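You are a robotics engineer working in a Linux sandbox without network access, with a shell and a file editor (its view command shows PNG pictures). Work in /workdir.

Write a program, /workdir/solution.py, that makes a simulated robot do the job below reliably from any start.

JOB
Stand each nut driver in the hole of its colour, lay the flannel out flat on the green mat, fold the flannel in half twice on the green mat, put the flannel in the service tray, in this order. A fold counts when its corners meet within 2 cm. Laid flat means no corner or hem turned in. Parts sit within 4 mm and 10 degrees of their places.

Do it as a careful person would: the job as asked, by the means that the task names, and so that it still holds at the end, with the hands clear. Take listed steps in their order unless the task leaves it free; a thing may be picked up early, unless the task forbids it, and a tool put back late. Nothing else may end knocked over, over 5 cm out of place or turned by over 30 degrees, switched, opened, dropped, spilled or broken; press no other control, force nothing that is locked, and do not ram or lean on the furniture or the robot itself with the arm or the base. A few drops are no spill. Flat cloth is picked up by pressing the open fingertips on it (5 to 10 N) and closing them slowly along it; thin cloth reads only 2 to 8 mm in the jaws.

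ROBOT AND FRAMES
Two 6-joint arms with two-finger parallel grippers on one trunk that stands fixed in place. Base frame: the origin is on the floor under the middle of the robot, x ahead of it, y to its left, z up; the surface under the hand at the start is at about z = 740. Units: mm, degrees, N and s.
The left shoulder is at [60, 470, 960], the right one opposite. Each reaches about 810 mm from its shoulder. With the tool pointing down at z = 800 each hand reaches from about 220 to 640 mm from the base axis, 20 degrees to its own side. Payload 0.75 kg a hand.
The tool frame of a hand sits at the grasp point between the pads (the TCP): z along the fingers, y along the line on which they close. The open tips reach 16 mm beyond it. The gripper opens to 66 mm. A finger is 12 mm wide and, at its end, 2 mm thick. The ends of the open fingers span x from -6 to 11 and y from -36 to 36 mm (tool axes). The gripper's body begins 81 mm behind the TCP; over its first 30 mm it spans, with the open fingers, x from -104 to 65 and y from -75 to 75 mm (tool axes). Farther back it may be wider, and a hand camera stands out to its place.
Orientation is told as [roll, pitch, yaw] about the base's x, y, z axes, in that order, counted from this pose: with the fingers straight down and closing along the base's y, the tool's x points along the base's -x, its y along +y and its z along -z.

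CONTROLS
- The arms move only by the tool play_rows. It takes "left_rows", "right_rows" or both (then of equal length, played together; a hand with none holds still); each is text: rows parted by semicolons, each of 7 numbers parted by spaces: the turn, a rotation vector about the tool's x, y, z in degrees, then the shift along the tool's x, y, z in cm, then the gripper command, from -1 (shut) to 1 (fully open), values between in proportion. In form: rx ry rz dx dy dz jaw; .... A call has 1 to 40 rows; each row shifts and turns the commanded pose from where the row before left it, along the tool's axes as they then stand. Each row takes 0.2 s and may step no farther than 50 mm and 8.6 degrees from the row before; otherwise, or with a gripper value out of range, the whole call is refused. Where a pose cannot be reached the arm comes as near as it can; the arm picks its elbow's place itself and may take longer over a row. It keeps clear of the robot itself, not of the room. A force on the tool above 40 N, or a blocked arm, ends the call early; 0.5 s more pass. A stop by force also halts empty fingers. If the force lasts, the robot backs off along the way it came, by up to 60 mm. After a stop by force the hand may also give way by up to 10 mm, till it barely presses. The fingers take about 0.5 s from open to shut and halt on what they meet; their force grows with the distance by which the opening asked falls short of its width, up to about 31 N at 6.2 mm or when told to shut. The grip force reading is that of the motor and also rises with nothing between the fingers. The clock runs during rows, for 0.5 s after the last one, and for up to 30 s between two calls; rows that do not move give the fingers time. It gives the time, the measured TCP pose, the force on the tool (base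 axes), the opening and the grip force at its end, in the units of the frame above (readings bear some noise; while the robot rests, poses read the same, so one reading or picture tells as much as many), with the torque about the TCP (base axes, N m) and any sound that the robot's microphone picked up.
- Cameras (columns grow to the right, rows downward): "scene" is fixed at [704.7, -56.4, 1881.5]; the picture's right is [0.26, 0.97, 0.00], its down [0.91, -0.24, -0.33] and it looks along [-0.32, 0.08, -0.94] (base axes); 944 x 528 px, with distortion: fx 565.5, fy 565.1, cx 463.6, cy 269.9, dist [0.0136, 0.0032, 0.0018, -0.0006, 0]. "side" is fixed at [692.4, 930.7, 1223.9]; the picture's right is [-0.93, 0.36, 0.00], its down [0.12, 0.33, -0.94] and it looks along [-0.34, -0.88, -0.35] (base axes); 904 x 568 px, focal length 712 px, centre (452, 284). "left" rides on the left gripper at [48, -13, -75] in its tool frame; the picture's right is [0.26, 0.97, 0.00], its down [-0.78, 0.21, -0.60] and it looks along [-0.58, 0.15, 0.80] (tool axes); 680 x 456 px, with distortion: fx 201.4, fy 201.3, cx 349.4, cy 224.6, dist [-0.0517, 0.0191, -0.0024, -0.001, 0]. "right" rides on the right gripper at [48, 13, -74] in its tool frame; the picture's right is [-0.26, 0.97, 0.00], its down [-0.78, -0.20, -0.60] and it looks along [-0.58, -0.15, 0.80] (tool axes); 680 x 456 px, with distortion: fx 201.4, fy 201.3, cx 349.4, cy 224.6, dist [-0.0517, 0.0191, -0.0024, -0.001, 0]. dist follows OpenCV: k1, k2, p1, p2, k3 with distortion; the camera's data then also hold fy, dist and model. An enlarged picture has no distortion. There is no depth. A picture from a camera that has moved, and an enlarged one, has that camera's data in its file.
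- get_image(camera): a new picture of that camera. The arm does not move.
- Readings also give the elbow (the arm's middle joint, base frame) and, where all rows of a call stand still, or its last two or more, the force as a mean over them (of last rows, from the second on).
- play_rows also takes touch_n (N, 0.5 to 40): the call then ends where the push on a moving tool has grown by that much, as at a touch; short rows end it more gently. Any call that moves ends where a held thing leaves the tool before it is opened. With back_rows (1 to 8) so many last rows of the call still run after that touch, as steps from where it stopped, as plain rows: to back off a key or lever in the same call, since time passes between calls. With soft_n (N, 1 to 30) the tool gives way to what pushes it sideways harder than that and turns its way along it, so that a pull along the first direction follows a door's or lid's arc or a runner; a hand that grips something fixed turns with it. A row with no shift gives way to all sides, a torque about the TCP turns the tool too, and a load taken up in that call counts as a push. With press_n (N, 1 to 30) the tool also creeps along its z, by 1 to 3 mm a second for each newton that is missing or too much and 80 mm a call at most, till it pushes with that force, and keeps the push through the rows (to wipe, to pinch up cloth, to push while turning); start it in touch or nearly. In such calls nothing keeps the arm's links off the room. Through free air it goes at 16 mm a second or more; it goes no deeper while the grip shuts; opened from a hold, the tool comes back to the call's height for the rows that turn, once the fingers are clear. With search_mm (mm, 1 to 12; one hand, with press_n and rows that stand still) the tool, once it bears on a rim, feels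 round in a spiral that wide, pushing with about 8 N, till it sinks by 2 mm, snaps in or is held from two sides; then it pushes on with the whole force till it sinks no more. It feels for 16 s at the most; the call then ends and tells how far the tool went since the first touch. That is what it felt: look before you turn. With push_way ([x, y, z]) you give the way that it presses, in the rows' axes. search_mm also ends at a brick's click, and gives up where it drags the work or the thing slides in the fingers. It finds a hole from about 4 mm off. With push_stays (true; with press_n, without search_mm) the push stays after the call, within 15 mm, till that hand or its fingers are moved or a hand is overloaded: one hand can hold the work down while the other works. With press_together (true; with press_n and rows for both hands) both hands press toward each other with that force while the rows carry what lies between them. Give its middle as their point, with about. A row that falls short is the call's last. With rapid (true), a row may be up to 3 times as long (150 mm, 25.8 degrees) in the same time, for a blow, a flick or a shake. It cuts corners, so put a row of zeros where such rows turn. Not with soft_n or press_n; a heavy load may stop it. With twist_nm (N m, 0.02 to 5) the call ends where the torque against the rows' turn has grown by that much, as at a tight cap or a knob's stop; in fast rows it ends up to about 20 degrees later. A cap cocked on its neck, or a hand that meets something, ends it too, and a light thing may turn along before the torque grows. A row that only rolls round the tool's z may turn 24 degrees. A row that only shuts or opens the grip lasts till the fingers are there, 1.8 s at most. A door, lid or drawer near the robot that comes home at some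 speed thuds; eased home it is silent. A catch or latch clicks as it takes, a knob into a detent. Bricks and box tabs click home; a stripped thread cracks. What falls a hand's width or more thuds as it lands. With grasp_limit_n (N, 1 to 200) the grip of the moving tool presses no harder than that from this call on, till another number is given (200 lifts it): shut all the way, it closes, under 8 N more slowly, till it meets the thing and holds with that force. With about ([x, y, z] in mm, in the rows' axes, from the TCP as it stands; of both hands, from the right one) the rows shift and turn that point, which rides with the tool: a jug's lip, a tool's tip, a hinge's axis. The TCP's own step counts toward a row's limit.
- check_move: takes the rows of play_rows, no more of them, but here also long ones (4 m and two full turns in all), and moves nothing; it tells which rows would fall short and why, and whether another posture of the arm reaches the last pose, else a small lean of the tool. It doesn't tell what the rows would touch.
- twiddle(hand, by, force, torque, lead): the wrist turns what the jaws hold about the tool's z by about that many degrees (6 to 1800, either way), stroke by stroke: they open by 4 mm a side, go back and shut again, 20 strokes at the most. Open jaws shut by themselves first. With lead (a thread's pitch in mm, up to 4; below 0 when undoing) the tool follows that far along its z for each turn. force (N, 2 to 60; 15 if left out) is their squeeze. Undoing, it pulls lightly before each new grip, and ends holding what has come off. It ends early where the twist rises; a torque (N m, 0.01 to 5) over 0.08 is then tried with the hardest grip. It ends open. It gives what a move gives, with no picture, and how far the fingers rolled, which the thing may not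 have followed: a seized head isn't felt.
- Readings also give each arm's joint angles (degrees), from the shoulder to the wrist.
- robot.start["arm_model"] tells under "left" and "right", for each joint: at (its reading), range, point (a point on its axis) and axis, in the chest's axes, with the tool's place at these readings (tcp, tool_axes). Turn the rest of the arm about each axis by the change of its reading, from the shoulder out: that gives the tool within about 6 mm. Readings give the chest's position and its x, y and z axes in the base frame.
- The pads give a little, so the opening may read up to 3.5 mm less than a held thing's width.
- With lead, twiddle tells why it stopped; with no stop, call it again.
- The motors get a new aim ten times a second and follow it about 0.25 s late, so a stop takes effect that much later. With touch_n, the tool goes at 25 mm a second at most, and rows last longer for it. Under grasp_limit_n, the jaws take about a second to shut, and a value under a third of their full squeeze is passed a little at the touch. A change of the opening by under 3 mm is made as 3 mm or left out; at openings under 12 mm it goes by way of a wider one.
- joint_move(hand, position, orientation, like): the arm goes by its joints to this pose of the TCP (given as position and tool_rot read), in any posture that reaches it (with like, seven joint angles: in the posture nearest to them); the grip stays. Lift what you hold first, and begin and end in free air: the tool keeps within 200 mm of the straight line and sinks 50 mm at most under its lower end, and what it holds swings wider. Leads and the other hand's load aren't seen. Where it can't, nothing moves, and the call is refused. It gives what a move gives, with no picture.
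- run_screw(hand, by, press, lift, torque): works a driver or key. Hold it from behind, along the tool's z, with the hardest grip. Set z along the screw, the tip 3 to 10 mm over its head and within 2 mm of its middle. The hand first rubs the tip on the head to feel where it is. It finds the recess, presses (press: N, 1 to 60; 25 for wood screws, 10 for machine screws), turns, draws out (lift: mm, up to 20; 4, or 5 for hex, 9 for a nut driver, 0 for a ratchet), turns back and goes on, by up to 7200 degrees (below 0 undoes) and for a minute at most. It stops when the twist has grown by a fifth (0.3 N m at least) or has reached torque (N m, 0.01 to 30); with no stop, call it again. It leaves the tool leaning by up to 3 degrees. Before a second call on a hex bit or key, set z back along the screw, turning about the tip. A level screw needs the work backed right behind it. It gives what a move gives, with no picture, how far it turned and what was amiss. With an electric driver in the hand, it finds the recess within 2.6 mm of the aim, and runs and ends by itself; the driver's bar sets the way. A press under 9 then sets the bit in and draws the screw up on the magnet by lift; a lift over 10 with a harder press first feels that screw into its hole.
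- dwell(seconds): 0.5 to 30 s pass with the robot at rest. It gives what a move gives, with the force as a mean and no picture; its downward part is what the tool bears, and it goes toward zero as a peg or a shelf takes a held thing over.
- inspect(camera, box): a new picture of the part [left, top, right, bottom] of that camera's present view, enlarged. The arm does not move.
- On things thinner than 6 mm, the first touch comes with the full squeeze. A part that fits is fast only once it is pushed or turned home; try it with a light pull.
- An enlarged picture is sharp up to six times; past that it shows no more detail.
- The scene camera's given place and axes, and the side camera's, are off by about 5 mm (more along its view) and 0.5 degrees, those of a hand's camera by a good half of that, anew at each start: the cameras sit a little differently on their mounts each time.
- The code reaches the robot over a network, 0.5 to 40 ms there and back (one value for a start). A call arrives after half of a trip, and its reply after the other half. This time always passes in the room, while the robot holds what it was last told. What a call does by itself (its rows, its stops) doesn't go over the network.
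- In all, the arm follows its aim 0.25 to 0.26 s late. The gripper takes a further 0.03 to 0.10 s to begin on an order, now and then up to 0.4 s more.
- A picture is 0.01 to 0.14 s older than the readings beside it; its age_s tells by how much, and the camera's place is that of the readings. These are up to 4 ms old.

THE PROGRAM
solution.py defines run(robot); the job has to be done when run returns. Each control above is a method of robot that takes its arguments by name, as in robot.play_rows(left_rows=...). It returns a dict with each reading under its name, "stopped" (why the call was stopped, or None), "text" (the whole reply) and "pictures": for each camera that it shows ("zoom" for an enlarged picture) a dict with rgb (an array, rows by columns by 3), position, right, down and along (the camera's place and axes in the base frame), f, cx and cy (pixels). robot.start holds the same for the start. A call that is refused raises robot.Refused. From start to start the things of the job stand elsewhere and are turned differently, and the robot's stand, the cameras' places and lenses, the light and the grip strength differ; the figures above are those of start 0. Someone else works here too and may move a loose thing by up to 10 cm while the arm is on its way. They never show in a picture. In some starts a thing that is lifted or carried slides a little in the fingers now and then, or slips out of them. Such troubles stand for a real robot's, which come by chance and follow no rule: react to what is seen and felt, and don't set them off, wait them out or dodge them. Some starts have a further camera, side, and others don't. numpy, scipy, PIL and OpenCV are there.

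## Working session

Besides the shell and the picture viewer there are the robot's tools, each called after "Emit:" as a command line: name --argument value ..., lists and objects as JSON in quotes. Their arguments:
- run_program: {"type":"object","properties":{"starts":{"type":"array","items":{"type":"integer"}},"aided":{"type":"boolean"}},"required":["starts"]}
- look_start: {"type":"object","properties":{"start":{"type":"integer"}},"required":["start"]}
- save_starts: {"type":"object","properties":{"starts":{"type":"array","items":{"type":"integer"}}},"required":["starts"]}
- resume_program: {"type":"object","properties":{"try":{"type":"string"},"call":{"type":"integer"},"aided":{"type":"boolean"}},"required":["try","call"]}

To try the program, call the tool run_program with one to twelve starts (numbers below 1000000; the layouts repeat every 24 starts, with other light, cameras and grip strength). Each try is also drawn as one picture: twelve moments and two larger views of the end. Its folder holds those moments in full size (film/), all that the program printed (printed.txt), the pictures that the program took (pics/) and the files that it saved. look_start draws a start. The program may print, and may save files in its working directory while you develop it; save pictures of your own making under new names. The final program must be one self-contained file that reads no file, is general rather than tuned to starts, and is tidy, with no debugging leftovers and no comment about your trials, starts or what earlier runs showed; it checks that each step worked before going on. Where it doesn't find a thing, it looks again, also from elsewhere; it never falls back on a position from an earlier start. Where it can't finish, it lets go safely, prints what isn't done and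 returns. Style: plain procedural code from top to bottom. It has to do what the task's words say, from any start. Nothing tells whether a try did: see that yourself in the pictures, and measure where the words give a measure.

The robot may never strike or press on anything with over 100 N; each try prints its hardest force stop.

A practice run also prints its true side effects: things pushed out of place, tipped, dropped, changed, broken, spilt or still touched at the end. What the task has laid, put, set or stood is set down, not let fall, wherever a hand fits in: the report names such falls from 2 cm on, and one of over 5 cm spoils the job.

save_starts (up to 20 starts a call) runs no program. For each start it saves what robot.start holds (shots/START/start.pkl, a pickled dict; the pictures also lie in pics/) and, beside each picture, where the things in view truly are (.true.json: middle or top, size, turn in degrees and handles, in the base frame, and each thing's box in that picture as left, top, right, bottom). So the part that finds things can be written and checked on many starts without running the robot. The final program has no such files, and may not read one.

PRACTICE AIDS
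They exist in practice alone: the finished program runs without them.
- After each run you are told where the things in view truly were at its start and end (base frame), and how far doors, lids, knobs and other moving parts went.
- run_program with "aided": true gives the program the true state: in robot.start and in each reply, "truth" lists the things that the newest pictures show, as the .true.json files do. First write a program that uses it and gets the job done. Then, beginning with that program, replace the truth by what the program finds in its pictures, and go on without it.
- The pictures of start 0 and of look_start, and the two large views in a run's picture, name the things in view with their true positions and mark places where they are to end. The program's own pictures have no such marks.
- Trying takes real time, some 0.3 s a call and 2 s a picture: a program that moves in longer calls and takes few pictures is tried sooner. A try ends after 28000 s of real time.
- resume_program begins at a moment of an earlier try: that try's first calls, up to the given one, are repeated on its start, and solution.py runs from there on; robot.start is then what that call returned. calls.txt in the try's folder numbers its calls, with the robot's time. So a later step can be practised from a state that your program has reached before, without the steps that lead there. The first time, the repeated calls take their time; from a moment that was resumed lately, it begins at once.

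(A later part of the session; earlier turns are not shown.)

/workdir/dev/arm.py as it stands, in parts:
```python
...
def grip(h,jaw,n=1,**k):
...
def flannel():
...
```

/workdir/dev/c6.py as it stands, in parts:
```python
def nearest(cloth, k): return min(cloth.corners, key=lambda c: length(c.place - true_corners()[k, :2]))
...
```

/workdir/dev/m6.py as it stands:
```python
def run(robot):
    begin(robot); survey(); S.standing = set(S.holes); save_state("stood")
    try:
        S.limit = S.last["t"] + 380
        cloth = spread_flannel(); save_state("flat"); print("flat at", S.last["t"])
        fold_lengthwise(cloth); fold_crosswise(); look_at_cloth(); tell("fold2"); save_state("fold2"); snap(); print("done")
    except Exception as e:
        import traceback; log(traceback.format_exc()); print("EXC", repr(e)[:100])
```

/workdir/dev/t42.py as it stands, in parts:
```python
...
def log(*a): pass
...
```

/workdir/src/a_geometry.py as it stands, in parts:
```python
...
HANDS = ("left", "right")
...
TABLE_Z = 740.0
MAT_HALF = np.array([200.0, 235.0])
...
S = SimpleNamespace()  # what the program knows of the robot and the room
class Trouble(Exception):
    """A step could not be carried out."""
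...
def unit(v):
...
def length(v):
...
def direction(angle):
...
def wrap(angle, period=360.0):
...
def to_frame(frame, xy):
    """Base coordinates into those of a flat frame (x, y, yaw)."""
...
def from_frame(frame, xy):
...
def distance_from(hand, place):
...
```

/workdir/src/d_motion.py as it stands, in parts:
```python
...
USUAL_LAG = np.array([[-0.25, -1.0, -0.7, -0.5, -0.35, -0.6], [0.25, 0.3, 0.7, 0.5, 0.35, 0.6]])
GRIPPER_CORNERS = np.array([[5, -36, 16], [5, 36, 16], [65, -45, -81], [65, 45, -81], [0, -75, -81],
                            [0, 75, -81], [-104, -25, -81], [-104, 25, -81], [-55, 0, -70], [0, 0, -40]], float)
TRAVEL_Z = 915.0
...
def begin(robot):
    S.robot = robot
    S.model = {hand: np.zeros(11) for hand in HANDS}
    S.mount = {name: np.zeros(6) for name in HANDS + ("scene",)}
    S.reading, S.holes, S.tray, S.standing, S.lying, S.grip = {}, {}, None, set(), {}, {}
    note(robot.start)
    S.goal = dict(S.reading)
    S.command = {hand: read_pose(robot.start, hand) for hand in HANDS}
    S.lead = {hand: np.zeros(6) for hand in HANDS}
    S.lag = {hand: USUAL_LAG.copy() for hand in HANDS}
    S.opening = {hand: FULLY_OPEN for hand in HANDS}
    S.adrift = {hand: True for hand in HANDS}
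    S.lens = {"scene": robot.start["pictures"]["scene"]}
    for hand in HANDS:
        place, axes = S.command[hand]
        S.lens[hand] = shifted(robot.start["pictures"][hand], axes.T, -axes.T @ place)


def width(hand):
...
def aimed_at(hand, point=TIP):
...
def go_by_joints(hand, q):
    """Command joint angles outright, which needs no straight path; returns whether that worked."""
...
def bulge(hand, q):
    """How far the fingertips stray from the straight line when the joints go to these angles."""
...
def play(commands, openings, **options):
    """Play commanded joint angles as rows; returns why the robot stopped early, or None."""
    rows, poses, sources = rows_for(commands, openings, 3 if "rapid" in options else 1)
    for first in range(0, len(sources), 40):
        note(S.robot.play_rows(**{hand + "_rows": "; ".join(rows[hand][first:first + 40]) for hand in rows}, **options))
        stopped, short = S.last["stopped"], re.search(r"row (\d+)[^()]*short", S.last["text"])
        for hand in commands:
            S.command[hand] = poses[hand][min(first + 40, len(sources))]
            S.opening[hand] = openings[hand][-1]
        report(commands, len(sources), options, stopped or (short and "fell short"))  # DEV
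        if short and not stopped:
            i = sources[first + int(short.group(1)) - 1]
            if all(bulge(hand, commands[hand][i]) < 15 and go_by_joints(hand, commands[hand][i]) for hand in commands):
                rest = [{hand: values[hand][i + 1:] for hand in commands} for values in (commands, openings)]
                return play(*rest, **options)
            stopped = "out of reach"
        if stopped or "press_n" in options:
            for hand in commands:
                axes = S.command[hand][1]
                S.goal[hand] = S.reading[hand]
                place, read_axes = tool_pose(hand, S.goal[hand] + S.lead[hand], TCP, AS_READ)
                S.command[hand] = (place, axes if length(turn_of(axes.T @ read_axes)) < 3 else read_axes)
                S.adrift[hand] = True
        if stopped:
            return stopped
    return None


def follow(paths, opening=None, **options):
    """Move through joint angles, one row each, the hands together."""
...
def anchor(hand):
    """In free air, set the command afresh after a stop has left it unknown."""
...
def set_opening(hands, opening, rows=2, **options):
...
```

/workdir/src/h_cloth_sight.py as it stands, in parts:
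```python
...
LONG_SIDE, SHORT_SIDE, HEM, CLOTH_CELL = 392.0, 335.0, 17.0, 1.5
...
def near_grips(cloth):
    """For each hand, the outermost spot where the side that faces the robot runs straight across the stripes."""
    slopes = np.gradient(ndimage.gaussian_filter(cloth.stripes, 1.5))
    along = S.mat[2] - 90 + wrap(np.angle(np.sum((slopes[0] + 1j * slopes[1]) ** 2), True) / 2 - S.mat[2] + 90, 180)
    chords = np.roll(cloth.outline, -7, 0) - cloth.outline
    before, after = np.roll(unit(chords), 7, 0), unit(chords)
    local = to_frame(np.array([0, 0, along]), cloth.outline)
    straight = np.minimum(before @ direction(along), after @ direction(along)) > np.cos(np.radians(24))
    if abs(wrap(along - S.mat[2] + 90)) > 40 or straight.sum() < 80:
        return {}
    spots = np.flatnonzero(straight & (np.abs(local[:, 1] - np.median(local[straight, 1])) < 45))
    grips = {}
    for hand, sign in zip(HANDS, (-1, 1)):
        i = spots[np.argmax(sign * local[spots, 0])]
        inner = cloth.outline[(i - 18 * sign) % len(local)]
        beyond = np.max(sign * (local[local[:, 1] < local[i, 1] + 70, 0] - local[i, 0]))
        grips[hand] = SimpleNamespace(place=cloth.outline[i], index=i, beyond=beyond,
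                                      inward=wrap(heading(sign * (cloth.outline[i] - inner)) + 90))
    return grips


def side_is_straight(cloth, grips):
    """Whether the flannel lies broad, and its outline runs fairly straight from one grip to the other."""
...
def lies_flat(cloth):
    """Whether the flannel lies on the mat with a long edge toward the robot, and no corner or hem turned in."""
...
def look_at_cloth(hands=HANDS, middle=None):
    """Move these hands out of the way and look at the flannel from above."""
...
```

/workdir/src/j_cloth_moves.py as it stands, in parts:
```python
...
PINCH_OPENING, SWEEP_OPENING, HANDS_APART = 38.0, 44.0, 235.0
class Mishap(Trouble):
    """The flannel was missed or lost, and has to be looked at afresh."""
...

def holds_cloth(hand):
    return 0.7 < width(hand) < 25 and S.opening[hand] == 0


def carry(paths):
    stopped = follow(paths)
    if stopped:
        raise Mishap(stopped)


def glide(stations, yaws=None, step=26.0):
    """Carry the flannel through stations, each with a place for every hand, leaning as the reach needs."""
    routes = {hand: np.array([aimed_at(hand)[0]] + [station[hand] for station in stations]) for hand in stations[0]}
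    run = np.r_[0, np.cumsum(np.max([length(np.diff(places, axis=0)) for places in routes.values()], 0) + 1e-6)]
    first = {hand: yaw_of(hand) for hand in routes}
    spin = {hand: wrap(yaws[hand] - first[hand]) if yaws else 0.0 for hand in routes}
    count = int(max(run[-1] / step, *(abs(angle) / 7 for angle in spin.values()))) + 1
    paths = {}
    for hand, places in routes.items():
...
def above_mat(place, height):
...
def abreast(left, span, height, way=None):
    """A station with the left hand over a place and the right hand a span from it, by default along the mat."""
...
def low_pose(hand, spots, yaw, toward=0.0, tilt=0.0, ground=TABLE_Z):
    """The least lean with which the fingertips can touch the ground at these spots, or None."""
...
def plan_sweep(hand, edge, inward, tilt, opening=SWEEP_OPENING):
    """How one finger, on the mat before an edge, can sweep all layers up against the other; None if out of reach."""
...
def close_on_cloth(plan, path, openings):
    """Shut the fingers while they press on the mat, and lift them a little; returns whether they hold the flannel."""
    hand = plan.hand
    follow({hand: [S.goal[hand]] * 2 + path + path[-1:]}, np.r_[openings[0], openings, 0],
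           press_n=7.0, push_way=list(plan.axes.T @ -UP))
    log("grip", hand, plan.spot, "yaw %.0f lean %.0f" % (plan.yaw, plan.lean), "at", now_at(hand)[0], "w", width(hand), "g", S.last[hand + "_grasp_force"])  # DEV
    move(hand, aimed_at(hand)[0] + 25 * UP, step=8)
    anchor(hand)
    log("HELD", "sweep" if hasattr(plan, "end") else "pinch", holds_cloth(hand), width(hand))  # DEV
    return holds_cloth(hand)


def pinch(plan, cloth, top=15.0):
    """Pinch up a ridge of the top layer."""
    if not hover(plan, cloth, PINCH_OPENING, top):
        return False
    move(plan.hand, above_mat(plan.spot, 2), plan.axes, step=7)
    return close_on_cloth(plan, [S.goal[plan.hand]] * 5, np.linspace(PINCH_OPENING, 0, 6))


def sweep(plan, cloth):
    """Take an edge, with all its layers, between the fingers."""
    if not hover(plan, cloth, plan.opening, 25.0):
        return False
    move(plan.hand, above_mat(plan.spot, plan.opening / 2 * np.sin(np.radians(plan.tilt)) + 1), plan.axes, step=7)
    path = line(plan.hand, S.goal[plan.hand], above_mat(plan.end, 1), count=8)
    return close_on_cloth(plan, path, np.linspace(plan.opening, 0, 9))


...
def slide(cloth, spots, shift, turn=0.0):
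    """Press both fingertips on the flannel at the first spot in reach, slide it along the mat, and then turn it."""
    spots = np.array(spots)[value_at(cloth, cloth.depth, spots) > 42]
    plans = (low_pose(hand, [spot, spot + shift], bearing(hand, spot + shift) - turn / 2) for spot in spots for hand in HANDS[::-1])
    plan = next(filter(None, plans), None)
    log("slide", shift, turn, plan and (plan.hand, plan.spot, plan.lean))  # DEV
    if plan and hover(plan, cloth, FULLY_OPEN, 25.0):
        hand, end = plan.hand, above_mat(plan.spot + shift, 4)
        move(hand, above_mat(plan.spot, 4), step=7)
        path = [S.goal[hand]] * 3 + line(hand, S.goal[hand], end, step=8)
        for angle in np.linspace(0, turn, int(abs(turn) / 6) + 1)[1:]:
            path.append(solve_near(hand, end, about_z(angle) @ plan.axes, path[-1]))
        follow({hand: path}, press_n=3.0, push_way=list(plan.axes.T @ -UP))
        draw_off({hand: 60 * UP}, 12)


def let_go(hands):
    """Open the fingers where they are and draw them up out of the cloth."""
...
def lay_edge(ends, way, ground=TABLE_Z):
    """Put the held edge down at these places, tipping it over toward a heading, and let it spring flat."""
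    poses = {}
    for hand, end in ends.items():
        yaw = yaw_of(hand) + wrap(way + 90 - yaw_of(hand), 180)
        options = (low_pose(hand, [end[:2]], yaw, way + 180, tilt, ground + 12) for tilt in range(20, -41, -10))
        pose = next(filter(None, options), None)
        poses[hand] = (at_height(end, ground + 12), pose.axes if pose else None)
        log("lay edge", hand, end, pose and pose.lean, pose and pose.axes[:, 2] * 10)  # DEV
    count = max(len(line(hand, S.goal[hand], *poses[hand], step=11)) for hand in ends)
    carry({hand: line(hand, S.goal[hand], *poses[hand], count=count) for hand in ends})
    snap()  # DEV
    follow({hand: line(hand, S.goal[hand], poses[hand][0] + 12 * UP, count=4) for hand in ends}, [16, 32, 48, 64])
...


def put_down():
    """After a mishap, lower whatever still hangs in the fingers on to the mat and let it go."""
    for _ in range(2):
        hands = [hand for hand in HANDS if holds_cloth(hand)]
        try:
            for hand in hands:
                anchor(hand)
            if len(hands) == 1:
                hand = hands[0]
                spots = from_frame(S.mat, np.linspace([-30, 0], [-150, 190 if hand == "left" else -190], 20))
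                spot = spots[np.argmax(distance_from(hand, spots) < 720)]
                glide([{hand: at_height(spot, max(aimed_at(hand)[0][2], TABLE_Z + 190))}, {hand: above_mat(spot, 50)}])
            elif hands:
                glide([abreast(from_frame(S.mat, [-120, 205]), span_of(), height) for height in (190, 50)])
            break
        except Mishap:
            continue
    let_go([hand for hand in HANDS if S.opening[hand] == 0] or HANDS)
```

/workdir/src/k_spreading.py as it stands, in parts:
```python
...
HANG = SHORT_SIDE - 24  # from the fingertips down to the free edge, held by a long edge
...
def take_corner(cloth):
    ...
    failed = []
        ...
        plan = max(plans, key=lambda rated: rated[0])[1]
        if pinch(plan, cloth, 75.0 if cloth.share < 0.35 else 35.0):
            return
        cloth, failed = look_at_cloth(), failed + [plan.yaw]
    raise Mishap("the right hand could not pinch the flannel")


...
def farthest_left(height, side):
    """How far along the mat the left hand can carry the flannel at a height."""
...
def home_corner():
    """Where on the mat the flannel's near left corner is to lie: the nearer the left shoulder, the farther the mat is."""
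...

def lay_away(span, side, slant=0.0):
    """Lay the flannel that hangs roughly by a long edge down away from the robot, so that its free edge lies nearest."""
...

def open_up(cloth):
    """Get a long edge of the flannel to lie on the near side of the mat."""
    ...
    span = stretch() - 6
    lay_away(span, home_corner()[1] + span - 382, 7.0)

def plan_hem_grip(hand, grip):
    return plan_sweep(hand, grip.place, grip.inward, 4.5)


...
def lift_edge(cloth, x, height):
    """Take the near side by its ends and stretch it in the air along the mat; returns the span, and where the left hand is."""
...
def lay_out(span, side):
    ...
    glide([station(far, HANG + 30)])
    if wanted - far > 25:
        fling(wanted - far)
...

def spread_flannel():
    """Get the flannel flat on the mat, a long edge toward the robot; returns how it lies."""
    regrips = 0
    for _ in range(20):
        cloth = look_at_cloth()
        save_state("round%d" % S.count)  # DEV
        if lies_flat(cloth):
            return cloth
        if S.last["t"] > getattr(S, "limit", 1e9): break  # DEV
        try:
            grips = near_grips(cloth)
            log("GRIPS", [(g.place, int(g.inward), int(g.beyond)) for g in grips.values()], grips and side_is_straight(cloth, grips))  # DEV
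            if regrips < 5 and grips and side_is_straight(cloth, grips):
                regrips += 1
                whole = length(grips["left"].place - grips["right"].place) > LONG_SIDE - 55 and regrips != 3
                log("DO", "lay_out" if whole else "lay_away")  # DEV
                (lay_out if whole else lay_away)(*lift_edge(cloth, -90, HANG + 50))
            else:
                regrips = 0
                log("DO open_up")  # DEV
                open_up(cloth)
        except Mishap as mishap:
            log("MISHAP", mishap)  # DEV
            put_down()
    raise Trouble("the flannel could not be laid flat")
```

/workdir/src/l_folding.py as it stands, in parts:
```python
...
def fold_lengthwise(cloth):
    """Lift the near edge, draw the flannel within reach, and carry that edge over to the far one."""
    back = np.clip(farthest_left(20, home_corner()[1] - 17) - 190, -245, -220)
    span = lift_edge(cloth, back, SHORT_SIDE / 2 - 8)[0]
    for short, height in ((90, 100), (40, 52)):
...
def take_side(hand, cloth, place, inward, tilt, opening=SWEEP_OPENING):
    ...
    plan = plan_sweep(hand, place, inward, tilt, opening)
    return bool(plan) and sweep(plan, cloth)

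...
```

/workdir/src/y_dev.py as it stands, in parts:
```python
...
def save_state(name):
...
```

```bash
cd /workdir; cat src/b_cameras.py src/e_survey.py src/g_standing.py; cat dev/m5.py dev/build.py dev/mk.sh dev/sl.sh
```

```text
# ---------------------------------------------------------------- cameras

def project(camera, points):
    d = np.asarray(points, float) - camera["position"]
    depth = np.maximum(d @ camera["along"], 1e-3)
    x, y = d @ camera["right"] / depth, d @ camera["down"] / depth
    k = camera.get("dist")
    if k is not None:
        r2 = np.minimum(x * x + y * y, 9.0)
        gain = 1 + k[0] * r2 + k[1] * r2 ** 2 + k[4] * r2 ** 3
        x, y = (x * gain + 2 * k[2] * x * y + k[3] * (r2 + 2 * x * x),
                y * gain + k[2] * (r2 + 2 * y * y) + 2 * k[3] * x * y)
    return np.stack([camera["cx"] + camera["f"] * x,
                     camera["cy"] + camera.get("fy", camera["f"]) * y], -1)


def sight_lines(camera, pixels):
    lens = np.array([[camera["f"], 0, camera["cx"]],
                     [0, camera.get("fy", camera["f"]), camera["cy"]], [0, 0, 1]])
    dist = np.zeros(5) if camera.get("dist") is None else np.asarray(camera["dist"], float)
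    xy = cv2.undistortPointsIter(np.asarray(pixels, float).reshape(-1, 1, 2), lens, dist,
                                 None, None, (3, 30, 1e-6)).reshape(-1, 2)
    return unit(xy[:, :1] * camera["right"] + xy[:, 1:] * camera["down"] + camera["along"])


def meet_level(origin, rays, z):
    """Where sight lines meet a level plane; those that miss it end far away."""
    return origin + rays * ((origin[2] - z) / np.maximum(-rays[..., 2:], 1e-3))


def in_picture(camera, points, border=2):
    pixels = project(camera, points)
    height, width = camera["rgb"].shape[:2]
    return np.all((pixels > border) & (pixels < np.array([width, height]) - 1 - border), -1)


def sample(image, pixels):
    grid = np.clip(np.asarray(pixels, np.float32), -9, 9999)
    values = cv2.remap(image, grid.reshape(len(grid), -1, 2), None, cv2.INTER_LINEAR)
    return values.reshape(grid.shape[:-1] + image.shape[2:])


def top_view(camera, centre, half, z, cell=1.0):
    """The picture laid on a level plane: colours, places and validity, indexed by x, y."""
    half = np.broadcast_to(half, 2)
    xs, ys = (centre[i] + np.arange(-half[i], half[i] + cell / 2, cell) for i in (0, 1))
    places = at_height(np.stack(np.meshgrid(xs, ys, indexing="ij"), -1), z)
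    image = camera["rgb"].astype(np.float32)
    blur = 0.4 * cell * camera["f"] / length(at_height(centre, z) - camera["position"])
    if blur > 0.5:
        image = cv2.GaussianBlur(image, (0, 0), blur)
    return sample(image, project(camera, places)), places[..., :2], in_picture(camera, places)


def tint(rgb):
    """Red and blue against green, on a log scale: free of the brightness."""
    level = np.log(np.asarray(rgb, np.float32) + 8)
    return np.stack([level[..., 0] - level[..., 1], level[..., 2] - level[..., 1]], -1)


def shifted(camera, rotation, shift):
    moved = dict(camera, position=rotation @ camera["position"] + shift)
    for key in ("right", "down", "along"):
        moved[key] = rotation @ camera[key]
    return moved


def camera_error(name, reading, model, mount):
    """The rigid motion from a camera's given pose to its true one."""
    if name not in HANDS:
        rotation, given = turned(mount[3:]), S.lens[name]["position"]
        return rotation, given + mount[:3] - rotation @ given
    given, given_axes = tool_pose(name, reading, S.lens[name]["position"], AS_READ)
    place, axes = tool_pose(name, reading, S.lens[name]["position"] + mount[:3], model)
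    rotation = axes @ turned(mount[3:]) @ given_axes.T
    return rotation, place - rotation @ given


def corrected(name, picture, reading):
    return shifted(picture, *camera_error(name, reading, S.model.get(name), S.mount[name]))


def camera_at(name, q=None):
    """A camera as it truly stands, with its arm at these joint angles."""
    if name not in HANDS:
        return corrected(name, S.lens[name], None)
    place, axes = tool_pose(name, q, TCP, AS_READ)
    return corrected(name, shifted(S.lens[name], axes, place), q)


def take_picture(name):
    picture = S.robot.get_image(camera=name)["pictures"][name]
    record(name, corrected(name, picture, S.reading.get(name)))  # DEV
    return corrected(name, picture, S.reading.get(name))


def take_close_up(name, points):
    """An enlarged picture that holds these points, as far as the camera sees them."""
    camera = camera_at(name, S.reading.get(name))
    size = np.array(camera["rgb"].shape[1::-1], float)
    pixels = np.clip(project(camera, points), 0, size)
    low, high = pixels.min(0), pixels.max(0)
    half = np.maximum((high - low) / 2, size / 14)
    middle = np.clip((low + high) / 2, half, size - half)
    box = [int(round(v)) for v in np.r_[middle - half, middle + half]]
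    reply = S.robot.inspect(camera=name, box=box)
    S.truth = reply.get("truth")  # DEV
    record(name + "z", corrected(name, reply["pictures"]["zoom"], S.reading.get(name)))  # DEV
    return corrected(name, reply["pictures"]["zoom"], S.reading.get(name))


def square_round(centre, half, z):
    return at_height(centre[:2] + half * np.array([[-1, -1], [1, -1], [1, 1], [-1, 1]]), z)


# ---------------------------------------------------------------- getting to know the workplace

# Where a hand looks from: distance, turn of the arm, height, turn of the tool, lean.
MAT_VIEWS = ((330, -14, 900, 45, 0), (500, -8, 960, -50, 20), (420, 4, 890, -65, 0),
             (560, 6, 900, 55, 15), (300, 14, 980, -20, 0), (450, 14, 930, 75, 0))
RAIL_VIEWS = ((-110, -70, 930, 25, 5), (-70, 0, 900, -10, 15), (-110, 70, 930, -35, 5))


def add_view(views, name):
    picture = S.robot.get_image(camera=name)["pictures"][name]
    views.append(SimpleNamespace(name=name, picture=picture, reading=S.reading.get(name), rings={}))


def look_from(views, hand, place, yaw, lean):
    """Take a calibration picture from this place or, if it is too far, from nearer by."""
    home = SHOULDER[hand][:2]
    for share in (1.0, 0.92, 0.84, 0.76):
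        xy = np.clip(home + share * (place[:2] - home), [250, -620], [900, 480])
        options = postures(hand, at_height(xy, place[2]), tool_axes(yaw, lean), margin=3)
        if options:
            travel(hand, max(options, key=lambda q: q[4]), floor=880)
            settle([hand], 8.0)
            add_view(views, hand)
            return


def survey():
    """Find the mat and the holes, and calibrate arms and cameras on them."""
    everywhere = square_round(np.array([480.0, 0.0]), 300, TABLE_Z)
    views = []
    for hand in HANDS:
        anchor(hand)
    park(HANDS, everywhere)
    for _ in range(3):
        camera = take_picture("scene")
        S.mat = find_mat(camera)
        rings = np.array([middle for middle, _ in find_rings(camera, [550, 0], (400, 750))])
        if S.mat is not None and in_one_row(rings).sum() >= 3:
            break
        park(HANDS, everywhere + [-100, 0, 0])
    else:
        raise Trouble("the mat or the tray is not to be seen")
    S.tray = tray_frame(rings[in_one_row(rings)])
    park(HANDS, mat_corners())
    add_view(views, "scene")
    for attempt in range(3):
        for hand in HANDS:
            middle = np.clip(bearing(hand, S.mat), -52, 52)
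            for reach, turn, z, yaw, lean in MAT_VIEWS:
                place = SHOULDER[hand][:2] + (reach - 25 * attempt) * direction(middle + turn)
                look_from(views, hand, at_height(place, z + 25 * attempt), middle + turn + yaw, lean)
            for x, y, z, yaw, lean in RAIL_VIEWS if distance_from(hand, S.tray) < 850 else ():
                place = from_frame(S.tray, [x - 25 * attempt, y])
                look_from(views, hand, at_height(place, z), S.tray[2] + yaw, lean)
            park([hand], everywhere)
        sight_mat(views)
        fit_model(views)
        sight_mat(views)
        sight_holes(views)
        miss = fit_model(views)
        log("survey", "miss %.2f" % miss, S.mat, S.holes, S.model, S.mount, S.lag)  # DEV
        if S.holes and miss < 0.6:
            S.tray = tray_frame(np.array(list(S.holes.values())))
            return
    raise Trouble("the holes were not found, or the cameras could not be calibrated")


def look_for_drivers():
    """Look from above for all drivers that don't stand yet."""
    park(HANDS, tray_corners(60))
    camera = take_close_up("scene", tray_corners(30))
    S.lying = {colour: find_driver(camera, colour, from_frame(S.tray, [-130, 0]), 190)
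               for colour in COLOURS if colour not in S.standing}
    log("lying", {c: d and np.r_[d.middle, d.heading] for c, d in S.lying.items()})  # DEV


def search_driver(colour):
    """Look for a lying driver in the tray and round it, from above and then with the hands."""
    look_for_drivers()
    driver = S.lying[colour]
    for x, y in ((0, 0), (0, -1), (1, 0), (0, 1), (1, -1), (1, 1)):
        centre = from_frame(S.tray, [-130 + 220 * x, 220 * y])
        driver = driver or find_driver(take_close_up("scene", square_round(centre, 220, TABLE_Z)), colour, centre, 150)
    for x, y in ((-170, 0), (-170, -90), (-170, 90), (-80, 0), (-80, -90), (-80, 90), (-130, -230), (80, 0)):
        centre = from_frame(S.tray, [x, y])
        hand = min(HANDS, key=lambda hand: distance_from(hand, centre))
        options = postures(hand, at_height(centre, 900), tool_axes(bearing(hand, centre), -5), margin=2)
        if options and not driver:
            park([other_hand(hand)], mat_corners())
            travel(hand, max(options, key=lambda q: q[4]), FULLY_OPEN)
            driver = find_driver(take_picture(hand), colour, centre, 110)
    return driver


def pick_up_driver(colour):
    """Grip a driver by its handle and lift it; returns the grip, or None."""
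    driver = S.lying.get(colour)
    for _ in range(4):
        driver = driver or search_driver(colour)
        grip = driver and plan_grip(driver, colour)
        if not grip:
            return None
        hand, axes = grip.hand, tool_axes(driver.heading + grip.roll, grip.lean)
        park([other_hand(hand)], mat_corners())
        above = grip_place(driver) + 65 * UP + at_height(20 * unit(axes[:2, 0]), 0)
        travel(hand, line(hand, grip.posture, above, point=grip.point)[-1], FULLY_OPEN, 835)
        camera = take_picture(hand)
        expected, driver = driver, find_driver(camera, colour, driver.middle, 40)
        log("look", colour, expected, driver and np.r_[driver.middle - expected.middle, driver.heading])  # DEV
        if driver and length(driver.middle - expected.middle) < 12 and abs(wrap(driver.heading - expected.heading)) < 10:
            break
    else:
        return None
    S.lying[colour] = None
    place, axes = grip_place(driver), tool_axes(driver.heading + grip.roll, grip.lean)
    move(hand, place + 28 * UP, axes, grip.point, 12, 38.0)
    settle([hand], 2.0, grip.point)
    move(hand, place, axes, grip.point, 5, touch_n=14)
    if now_at(hand, grip.point)[0][2] < place[2] + 7:
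        set_opening([hand], 0.0, 1)
        set_opening([hand], 0.0, 2)
    place, axes = now_at(hand, TCP)
    grip.way = axes.T @ at_height(direction(driver.heading), 0)
    grip.tip = axes.T @ (driver.middle - place) + (DRIVER_LENGTH - HANDLE_LENGTH / 2) * grip.way
    grip.way[1] = grip.tip[1] = 0.0
    S.held = dict(vars(grip), colour=colour)  # DEV
    if not holds_driver(hand):
        set_opening([hand], 38.0)
    move(hand, aimed_at(hand)[0] + 50 * UP, step=15)
    anchor(hand)
    return grip if holds_driver(hand) else None


def holds_driver(hand):
    return 16 < width(hand) < 27


def carry_driver(grip, end):
    """Swing a held driver to a posture; returns whether it is there and still held."""
    load = [grip.tip, grip.tip - DRIVER_LENGTH * grip.way]
    for _ in range(3):
        stopped = follow({grip.hand: swing(grip.hand, S.goal[grip.hand], end, load, 12, 30)})
        if not stopped or not holds_driver(grip.hand):
            break
        move(grip.hand, aimed_at(grip.hand)[0] + 30 * UP, step=15)
        anchor(grip.hand)
    return not stopped and holds_driver(grip.hand)


def lay_driver(colour, grip):
    """Set a held driver down in the tray, to be gripped afresh."""
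    hand, low = grip.hand, laying_posture(grip, free_slot(colour))
    low = grip.posture if low is None else low
    place, axes = tool_pose(hand, low, grip.point)
    if carry_driver(grip, line(hand, low, place + 55 * UP, point=grip.point)[-1]):
        move(hand, place + 25 * UP, axes, grip.point, 10)
        move(hand, place + 2 * UP, axes, grip.point, 5, touch_n=14)
    set_opening([hand], 38.0)
    move(hand, aimed_at(hand)[0] + 50 * UP, step=15)


def lower_onto(hand, place, axes, tip):
    """Come down to a place with every joint from the same side each time, so that misses repeat."""
    high = line(hand, S.goal[hand], place + 11 * UP, axes, tip, 12)
    end = solve_near(hand, place, axes, high[-1], tip)
    back = high[-1] - end
    back = np.where(back < -0.05, -1, 1) * np.maximum(np.abs(back), 0.35)
    return follow({hand: high + [end + share * back for share in (1, 1, 0.7, 0.4, 0.15, 0)]})


def enter_hole(grip, hole, axes):
    """Bring the socket over a hole by sight and try it; returns whether it went in."""
    hand, aim, tries = grip.hand, hole.copy(), 0
    for look in range(10):
        lower_onto(hand, at_height(aim, RAIL_Z + 4), axes, grip.tip)
        camera = take_close_up(hand, square_round(hole, 26, RAIL_Z))
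        seen = holds_driver(hand) and find_socket(camera, hole)
        if not seen:
            return False
        ray = unit(at_height(seen[1], RAIL_Z) - camera["position"])
        miss = seen[0] - meet_level(camera["position"], ray, now_at(hand, grip.tip)[0][2])[:2]
        log("socket", "hole", seen[0] - hole, "miss", miss, "tip", now_at(hand, grip.tip)[0] - at_height(hole, RAIL_Z), S.size)  # DEV
        if length(miss) > 0.8 + 0.1 * look:
            aim = aim + 0.85 * miss
            if length(aim - hole) > 13:
                return False
            continue
        move(hand, at_height(aim, RAIL_Z - 13), axes, grip.tip, 4)
        height = now_at(hand, grip.tip)[0][2] - RAIL_Z
        log("tried", height, now_at(hand, grip.tip)[0] - aimed_at(hand, grip.tip)[0])  # DEV
        if height < -9.5:
            return True
        take_close_up(hand, square_round(hole, 26, RAIL_Z))  # DEV
        grip.tip, tries = grip.tip + 0.6 * (height + 1) * grip.way, tries + 1
        if tries == 3:
            break
    return False


def stand_driver(colour, grip):
    """Stand a held driver in its hole and let go; returns whether it was let go in the hole."""
    hand, hole = grip.hand, S.holes[colour]
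    plan = plan_standing(hand, hole, grip.tip, grip.way, S.goal[hand])
    if plan is None:
        return False
    axes, before = tool_pose(hand, plan[1])[1], at_height(hole - 50 * direction(S.tray[2]), RAIL_Z + 35)
    if not carry_driver(grip, line(hand, plan[1], before, axes, grip.tip)[-1]):
        return False
    move(hand, at_height(hole, RAIL_Z + 22), axes, grip.tip, 12)
    if enter_hole(grip, hole, axes):
        move(hand, at_height(aimed_at(hand, grip.tip)[0], RAIL_Z - HOLE_DEPTH + 3), axes, grip.tip, 6)
        tip = now_at(hand, grip.tip)[0]
        log("deep", tip - at_height(hole, RAIL_Z), tip - aimed_at(hand, grip.tip)[0])  # DEV
        take_close_up(hand, square_round(hole, 30, RAIL_Z))  # DEV
        if tip[2] < RAIL_Z - HOLE_DEPTH + 14 and length(tip - aimed_at(hand, grip.tip)[0]) < 11:
            set_opening([hand], 40.0)
            move(hand, aimed_at(hand)[0] - 55 * axes[:, 2], step=15)
            S.standing.add(colour)
            return True
    move(hand, at_height(aimed_at(hand, grip.tip)[0], RAIL_Z + 30), axes, grip.tip, 8)
    anchor(hand)
    move(hand, before, axes, grip.tip, 12)
    return False


def stand_drivers():
    look_for_drivers()
    for _ in range(5):
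        for colour in COLOURS:
            grip = colour not in S.standing and pick_up_driver(colour)
            if grip and not (grip.stands and stand_driver(colour, grip)):
                log("FAILED", colour, width(grip.hand))  # DEV
                if holds_driver(grip.hand):
                    lay_driver(colour, grip)
                look_for_drivers()
        if len(S.standing) == len(COLOURS):
            return


def run(robot):
    begin(robot); survey(); save_state("surveyed")
    try:
        stand_drivers(); save_state("stood"); park(HANDS, tray_corners(60)); take_close_up("scene", tray_corners(90))
        S.limit = S.last["t"] + 330
        cloth, pair = spread_flannel(); save_state("flat"); print("flat at", S.last["t"])
        fold_lengthwise(cloth, pair); fold_crosswise(); stow_flannel(); print("done")
    except Exception as e:
        import traceback; log(traceback.format_exc()); print("EXC", repr(e)[:100])
import glob,sys,re
# build.py [main.py] -> dev build ; build.py final -> final build
final=len(sys.argv)>1 and sys.argv[1]=='final'
main='/workdir/src/z_run.py' if final or len(sys.argv)<2 else sys.argv[1]
out=''
for f in sorted(glob.glob('/workdir/src/[a-y]_*.py'))+[main]:
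    t=open(f).read()
    if final:
        if t.startswith('#DEVFILE'): continue
        t=''.join(l for l in t.splitlines(True) if not l.rstrip().endswith('# DEV'))
    out+=t
out=out.rstrip()+'\n'
compile(out,'solution.py','exec'); open('/workdir/solution.py','w').write(out); print(len(out.splitlines()),'lines')
#!/bin/bash
# mk.sh RUN STATE 'python body' : build a resume main
cd /workdir; python3 dev/res.py $1 $2
{ echo "def run(robot):"; echo "    load_state(robot, '/workdir/runs/$1/$2.pkl'); note(robot.start); S.limit = 1e9"; echo "    try:"; echo "$3" | sed 's/^/        /'; echo "    except Exception as e:"; echo "        import traceback; log(traceback.format_exc()); print('EXC', repr(e)[:100])"; } > dev/m_tmp.py
python3 dev/build.py dev/m_tmp.py
#!/bin/bash
# sl.sh RUNNO starts... : short spreading log
r=$1; shift
for s in "$@"; do echo "== $s"; awk '/STATE stood/{f=1} f' /workdir/runs/${r}_start$s/log.txt | grep -a "^DO\|^MISHAP\|^SPAN\|HELD.*False\|^slide\|STATE round\|STATE f\|^flat.*share \(0.9\|1\)\|short$\|passed its\|^TRUTH fold\|^MOVED\|Error\|^Mishap\|^Trouble" | sed 's/STATE round\([0-9]*\) t \([0-9]*\).*/#\1@\2/; s/^DO //; s/\(SPAN [0-9]*\).*/\1/; s/^\[ *[0-9]* *\([0-9]*\).*fell short/short@\1/; s/^\[ *[0-9]* *\([0-9]*\).*passed its.*/FORCE@\1/; s/^ *TEXT.*//; s/array//; s/  */ /g' | cut -c1-110 | tr '\n' ';'; echo; done
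```

```bash
cd /workdir; grep -ah "TEXT" runs/04[89]_*/log.txt runs/05*/log.txt | sed 's/[0-9.]\+/N/g' | cut -c1-200 | sort | uniq -c | sort -rn | head -12; echo; grep -ah -A3 "^grip" runs/049_*/log.txt runs/048*/log.txt | grep -a "^grip\|^HELD" | paste - - | awk '{for(i=1;i<=NF;i++){if($i=="w")w=$(i+1); if($i=="g")g=$(i+1)}; print $(NF-2), "w",w,"g",g,"after",$NF}' | grep sweep | sort -k3n | awk '{printf "%s/%s/%s ", $3,$5,$7}'
```

```text
      9       TEXT right hand out of reach, approached as far as the arm can: row N (row N: the arm would meet the robot's body; short by N mm and N degrees) right joints allow a turn about the tool's z of: [
      8       TEXT left hand out of reach, approached as far as the arm can: row N (row N: the arm can't take that pose from this posture; short by N mm and N degrees) left joints allow a turn about the tool'
      4       TEXT right joints allow a turn about the tool's z of: [N, -N] stopped in row N (right hand): the held thing left the tool; the commanded pose is now the measured one
      3       TEXT right hand out of reach, approached as far as the arm can: row N (row N: the arm would meet the robot's body; short by N mm and N degrees) left joints allow a turn about the tool's z of: [N
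      3       TEXT left hand out of reach, approached as far as the arm can: row N (row N: the arm would meet the robot's body; short by N mm and N degrees) left joints allow a turn about the tool's z of: [N,
      2       TEXT stops so far: N stopped (left hand): the arm was blocked (hand on the robot's body); the commanded pose is now the measured one
      2       TEXT right hand out of reach, approached as far as the arm can: row N (row N: the arm can't take that pose from this posture; short by N mm and N degrees) right joints allow a turn about the too
      1       TEXT right joints allow a turn about the tool's z of: [N, -N] stops so far: N, the hardest at N N stopped in row N (right hand): the force on the tool passed its limit at N N (the readings are f
      1       TEXT left joints allow a turn about the tool's z of: [N, -N] right joints allow a turn about the tool's z of: [N, -N] stopped in row N (left hand): the held thing left the tool; the commanded po

0.0/19.1/0.0 1.1/24.8/1.1 1.1/25.6/1.1 1.2/24.1/1.0 2.3/25.5/2.3 3.0/2.6/3.0 3.6/4.6/2.9 5.0/5.2/2.6 6.8/8.1/2.3 
```

```bash
cd /workdir; grep -a -B4 "hand on the robot's body" runs/04[89]_*/log.txt runs/05*/log.txt | cut -c1-330; echo; for f in runs/049_*/log.txt; do grep -a "^grip\|^HELD" $f | awk '/^grip/{for(i=1;i<=NF;i++){if($i=="w")w=$(i+1); if($i=="g")g=$(i+1)}} /^HELD sweep/{printf "%s/%s/%s ", w,g,$4}'; echo; done
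```

```text
runs/049_start20/log.txt-lay edge left [279.4 -82.8 740. ] 40 [ 2.6 -6.4 -7.2]
runs/049_start20/log.txt-lay edge right [ 278.7 -449.2  740. ] 36 [ 2.8  5.9 -7.6]
runs/049_start20/log.txt-[ 404  233.5] n7  | l [279.1 -84.5 751.8] e[-0.3 -1.7 -0.2] q[-68  44  93   3   3  26] F[ 4 -8 -2] w3.5 g4 | r [ 278.4 -448.8  752.9] e[-0.3  0.5  0.9] q[-35  23 152  77  42 -21] F[3 0 5] w3.0 g5 fell short
runs/049_start20/log.txt-      TEXT left hand out of reach, approached as far as the arm can: row 7 (row 7: the arm would meet the robot's body; short by 10.0 mm and 2.0 degrees) left joints allow a turn about the tool's z of: [50.0, -220.0] right joints allow a turn about the tool's z of: [30.0, -150.0]
runs/049_start20/log.txt:[ 407  234.4] n0 {'joints': 1} | l [279.2 -83.3 750.7] e[-0.2 -0.5 -1.3] q[-68  44  93   1   3  28] F[-2  3  0] w3.5 g4 stopped (left hand): the arm was blocked (hand on the robot's body); the commanded pose is now the measured one
runs/049_start20/log.txt:      TEXT stops so far: 1 stopped (left hand): the arm was blocked (hand on the robot's body); the commanded pose is now the measured one
runs/049_start20/log.txt-MISHAP out of reach
runs/049_start20/log.txt:[ 408  235.2] n0 {'joints': 1} | l [279.1 -83.5 750.9] e[-0.2 -0.2  0.2] q[-68  44  93   1   3  28] F[-1  2  0] w3.5 g4 stopped (left hand): the arm was blocked (hand on the robot's body); the commanded pose is now the measured one
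runs/049_start20/log.txt:      TEXT stops so far: 2 stopped (left hand): the arm was blocked (hand on the robot's body); the commanded pose is now the measured one

3.0/2.6/3.0 5.0/5.2/2.6 
6.8/8.1/2.3 2.3/25.5/2.3 0.0/19.1/0.0 1.1/24.8/1.1 1.1/25.6/1.1 
3.6/4.6/2.9 1.2/24.1/1.0 2.2/6.6/1.9 4.6/6.9/3.1 
2.7/6.1/2.6 0.0/1.3/0.0 0.0/23.6/0.0 0.5/1.0/0.3 1.4/0.6/0.0 2.7/6.6/2.7 7.3/28.0/2.1 4.2/4.5/4.2 6.8/22.0/2.7 
0.5/32.8/0.5 
5.1/7.8/3.5 0.0/21.5/0.0 3.0/4.0/3.0 4.6/6.6/3.8 5.7/5.1/2.7 4.3/9.6/3.8 0.0/24.3/0.0 4.9/6.8/4.3 
3.1/5.2/3.0 3.9/31.8/3.1 2.4/31.9/2.2 6.9/28.0/3.3 9.4/32.1/9.4 3.0/32.0/2.9 1.9/7.4/1.9 3.4/7.7/3.0 2.9/8.7/2.4 2.5/32.0/2.5 
```

```bash
cd /workdir
python3 - <<'E'
import re
def sub(f, a, b):
    t = open(f).read(); assert t.count(a) == 1, (f, a, t.count(a)); open(f, 'w').write(t.replace(a, b))
d='src/d_motion.py'; j='src/j_cloth_moves.py'; k='src/k_spreading.py'; h='src/h_cloth_sight.py'; l='src/l_folding.py'
sub(d, '''GRIPPER_CORNERS = np.array([[5, -36, 16], [5, 36, 16], [65, -45, -81], [65, 45, -81], [0, -75, -81],
                            [0, 75, -81], [-104, -25, -81], [-104, 25, -81], [-55, 0, -70], [0, 0, -40]], float)''',
'''GRIPPER_CORNERS = np.array([[x, side * y, z] for side in (-1, 1) for x, y, z in (
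    (5, 36, 16), (14, 38, -15), (22, 42, -45), (65, 45, -81), (0, 75, -81), (0, 75, -92), (-104, 25, -81), (-55, 0, -70))], float)''')
sub(d, "S.standing, S.lying, S.grip = {}, {}, None, set(), {}, {}", "S.standing, S.lying = {}, {}, None, set(), {}")
sub(d, '''            if all(bulge(hand, commands[hand][i]) < 15 and go_by_joints(hand, commands[hand][i]) for hand in commands):''',
'''            if "this posture" in S.last["text"] and "body" not in S.last["text"] and all(
                    bulge(hand, commands[hand][i]) < 15 and go_by_joints(hand, commands[hand][i]) for hand in commands):''')
sub(j, '''def carry(paths):
    stopped = follow(paths)
    if stopped:
        raise Mishap(stopped)
''', '''def carry(paths):
    """Follow paths with the flannel. The fingers hardly feel it, so only the next look tells whether it was lost."""
    for _ in range(4):
        stopped = follow(paths)
        if not stopped or all(np.abs(path[-1] - S.reading[hand]).max() < 4 for hand, path in paths.items()):
            return
        if "left the tool" not in stopped:
            break
        done = np.argmin(sum(length(np.array(path) - S.reading[hand]) for hand, path in paths.items()))
        paths = {hand: path[done + 1:] or path[-1:] for hand, path in paths.items()}
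        for hand in paths:
            anchor(hand)
    raise Mishap(stopped)
''')
sub(j, '''def holds_cloth(hand):
    return 0.7 < width(hand) < 25 and S.opening[hand] == 0
''', '''def holds_cloth(hand):
    return 0.7 < width(hand) < 25
''')
sub(j, '''    """Shut the fingers while they press on the mat, and lift them a little; returns whether they hold the flannel."""''',
'''    """Shut the fingers while they press on the mat, and lift them a little."""''')
sub(j, '''width(hand))  # DEV
    return holds_cloth(hand)


def pinch(plan, cloth, top=15.0):
    """Pinch up a ridge of the top layer."""''', '''width(hand))  # DEV


def pinch(plan, cloth, top):
    """Pinch up a ridge of the top layer; returns whether that worked."""''')
sub(j, '''    return close_on_cloth(plan, [S.goal[plan.hand]] * 5, np.linspace(PINCH_OPENING, 0, 6))''',
'''    close_on_cloth(plan, [S.goal[plan.hand]] * 5, np.linspace(PINCH_OPENING, 0, 6))
    return holds_cloth(plan.hand)''')
sub(j, '''    """Take an edge, with all its layers, between the fingers."""''', '''    """Take an edge, with all its layers, between the fingers; returns whether it lay where it was seen."""''')
sub(j, '''    return close_on_cloth(plan, path, np.linspace(plan.opening, 0, 9))''', '''    close_on_cloth(plan, path, np.linspace(plan.opening, 0, 9))
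    return True''')
sub(j, "hand, end = plan.hand, above_mat(plan.spot + shift, 4)", "hand, end = plan.hand, above_mat(plan.spot + shift + 6 * unit(shift), 4)")
sub(j, "options = (low_pose(hand, [end[:2]], yaw, way + 180, tilt, ground + 12) for tilt in range(20, -41, -10))",
       "options = (low_pose(hand, [end[:2], end[:2] - [8, 0]], yaw, way + 180, tilt, ground + 12) for tilt in range(20, -41, -5))")
t=open(j).read(); i=t.index("def put_down():")
t=t[:i]+'''def put_down():
    """After a mishap, lower whatever may still hang in the fingers on to the mat and let it go."""
    hands = [hand for hand in HANDS if S.opening[hand] == 0]
    spots = from_frame(S.mat, np.linspace([-40, 0], [-150, 190], 20))
    for _ in range(2):
        try:
            for hand in hands:
                anchor(hand)
            if hands and max(aimed_at(hand)[0][2] for hand in hands) > TABLE_Z + 70:
                spot = spots[np.argmax(distance_from(hands[0], spots) < 730)]
                if len(hands) == 2:
                    spot = from_frame(S.mat, np.maximum(to_frame(S.mat, spot), [-200, HANDS_APART / 2]))
                stations = (abreast(spot, HANDS_APART * (len(hands) - 1), height) for height in (300, 60))
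                glide([{hand: station[hand] for hand in hands} for station in stations])
            break
        except Mishap:
            continue
    let_go(hands or HANDS)
'''
open(j,'w').write(t)
sub(h, '''    straight = np.minimum(before @ direction(along), after @ direction(along)) > np.cos(np.radians(24))
''', '''    allowed = np.full(len(local), 24.0)
    for corner in cloth.corners:
        if corner.likeness > 0.6 and abs(wrap(corner.long - along, 180)) < 40:
            allowed[length(cloth.outline - corner.place) < 24] = 42.0
    straight = np.minimum(before @ direction(along), after @ direction(along)) > np.cos(np.radians(allowed))
''')
sub(h, "np.median(local[straight, 1])) < 45))", "np.median(local[straight, 1])) < 20 + allowed))")
sub(k, '''        if pinch(plan, cloth, 75.0 if cloth.share < 0.35 else 35.0):
            return
''', '''        if pinch(plan, cloth, 75.0 if cloth.share < 0.35 else 35.0):
            return
        let_go(["right"])
''')
t=open(k).read(); a=t.index("def lay_away("); b=t.index("def open_up(")
t=t[:a]+'''def lay_away(span, side, height=HANG + 14):
    """Lay the flannel that hangs roughly by a long edge down away from the robot, so that its free edge lies nearest."""
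    start = max(230 - S.mat[0], -205)
    while farthest_left(110, side) < start + 225:
        side += 5
    run = min(290.0, farthest_left(110, side) - start)
    station = lambda x, height: abreast(from_frame(S.mat, [start + x, side]), span, height)
    glide([station(10, height + 40), station(0, height)])
    set_opening(HANDS, 0.0, 4)
    glide([station(200, height - 100)], step=36)
    glide([station(run, 110)], step=18)
    let_go(HANDS)


'''+t[b:]
open(k,'w').write(t)
sub(k, "lay_away(span, home_corner()[1] + span - 382, 7.0)", "lay_away(span, home_corner()[1] - 18 + min(span - 382, 0), HANG - 11)")
sub(k, '''    return plan_sweep(hand, grip.place, grip.inward, 4.5)
''', '''    plans = (plan_sweep(hand, grip.place, grip.inward, tilt) for tilt in (4.5, 1.0))
    return to_frame(S.mat, grip.place)[0] > 9 - MAT_HALF[0] and next(filter(None, plans), None)
''')
t=open(k).read(); a=t.index("def spread_flannel(")
t=t[:a]+'''def spread_flannel():
    """Get the flannel flat on the mat, a long edge toward the robot; returns how it lies."""
    layings = []
    for _ in range(30):
        cloth = look_at_cloth()
        save_state("round%d" % S.count)  # DEV
        if lies_flat(cloth):
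            return cloth
        if S.last["t"] > getattr(S, "limit", 1e9): break  # DEV
        try:
            grips = near_grips(cloth)
            log("GRIPS", [(g.place, int(g.inward), int(g.beyond)) for g in grips.values()], grips and side_is_straight(cloth, grips))  # DEV
            if len(layings) < 6 and grips and side_is_straight(cloth, grips):
                # A hem that is turned under comes out only when it hangs free, so the edges take turns.
                whole = length(grips["left"].place - grips["right"].place) > LONG_SIDE - 55
                layings.append(lay_out if whole and layings[-1:] != [lay_out] else lay_away)
                log("DO", layings[-1].__name__)  # DEV
                layings[-1](*lift_edge(cloth, -90, HANG + 50))
            else:
                layings = []
                log("DO open_up")  # DEV
                open_up(cloth)
        except Mishap as mishap:
            log("MISHAP", mishap)  # DEV
            put_down()
    raise Trouble("the flannel could not be laid flat")
'''
open(k,'w').write(t)
sub(k, "if wanted - far > 25:", "if wanted - far > 45:")
sub(l, "- 190, -245, -220)", "- 190, -245, -220)\n    back = max(back, 205 - S.mat[0])")
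sub(l, "    return bool(plan) and sweep(plan, cloth)", '''    if plan and sweep(plan, cloth):
        if holds_cloth(hand):
            return True
        let_go([hand])
    return False''')
E
grep -n "holds_cloth\|let_go" src/*.py | grep -v DEV; sed -n 1,60p dev/t42.py
```

```text
src/j_cloth_moves.py:35:def holds_cloth(hand):
src/j_cloth_moves.py:180:    return holds_cloth(plan.hand)
src/j_cloth_moves.py:213:def let_go(hands):
src/j_cloth_moves.py:252:    let_go(hands or HANDS)
src/k_spreading.py:27:        let_go(["right"])
src/k_spreading.py:86:    return holds_cloth("left")
src/k_spreading.py:116:    let_go(["right"])
src/k_spreading.py:143:    let_go(HANDS)
src/l_folding.py:56:        if holds_cloth(hand):
src/l_folding.py:58:        let_go([hand])
exec(open('/workdir/dev/lib.py').read())
def log(*a): pass
ims=[]
for f in sys.argv[1:]:
    f=glob.glob('/workdir/runs/'+f+'*.pkl')[0]; d=load_pic(f); c=cloth_in(d.camera,S.mat[:2],MAT_HALF+130,TABLE_Z+3)
    g=near_grips(c); im=c.view.copy(); cell=lambda p: tuple(int(round(v)) for v in ((np.asarray(p)[:2]-c.origin)/CLOTH_CELL)[::-1])
    for k in g.values(): cv2.circle(im,cell(k.place),5,(255,0,255),2); cv2.line(im,cell(k.place),cell(k.place+40*direction(k.inward)),(0,0,255),2)
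    ims.append((im[60:-100,60:-60],'%s %s'%(g and side_is_straight(c,g),[int(k.beyond) for k in g.values()])))
montage([i for i,_ in ims],6,300,labels=[l for _,l in ims])
```

```bash
cd /workdir; sed -i 's/+ 380/+ 420/' dev/m6.py; python3 dev/build.py dev/m6.py; python3 -m pyflakes solution.py 2>/dev/null | head
```

```text
2264 lines
```

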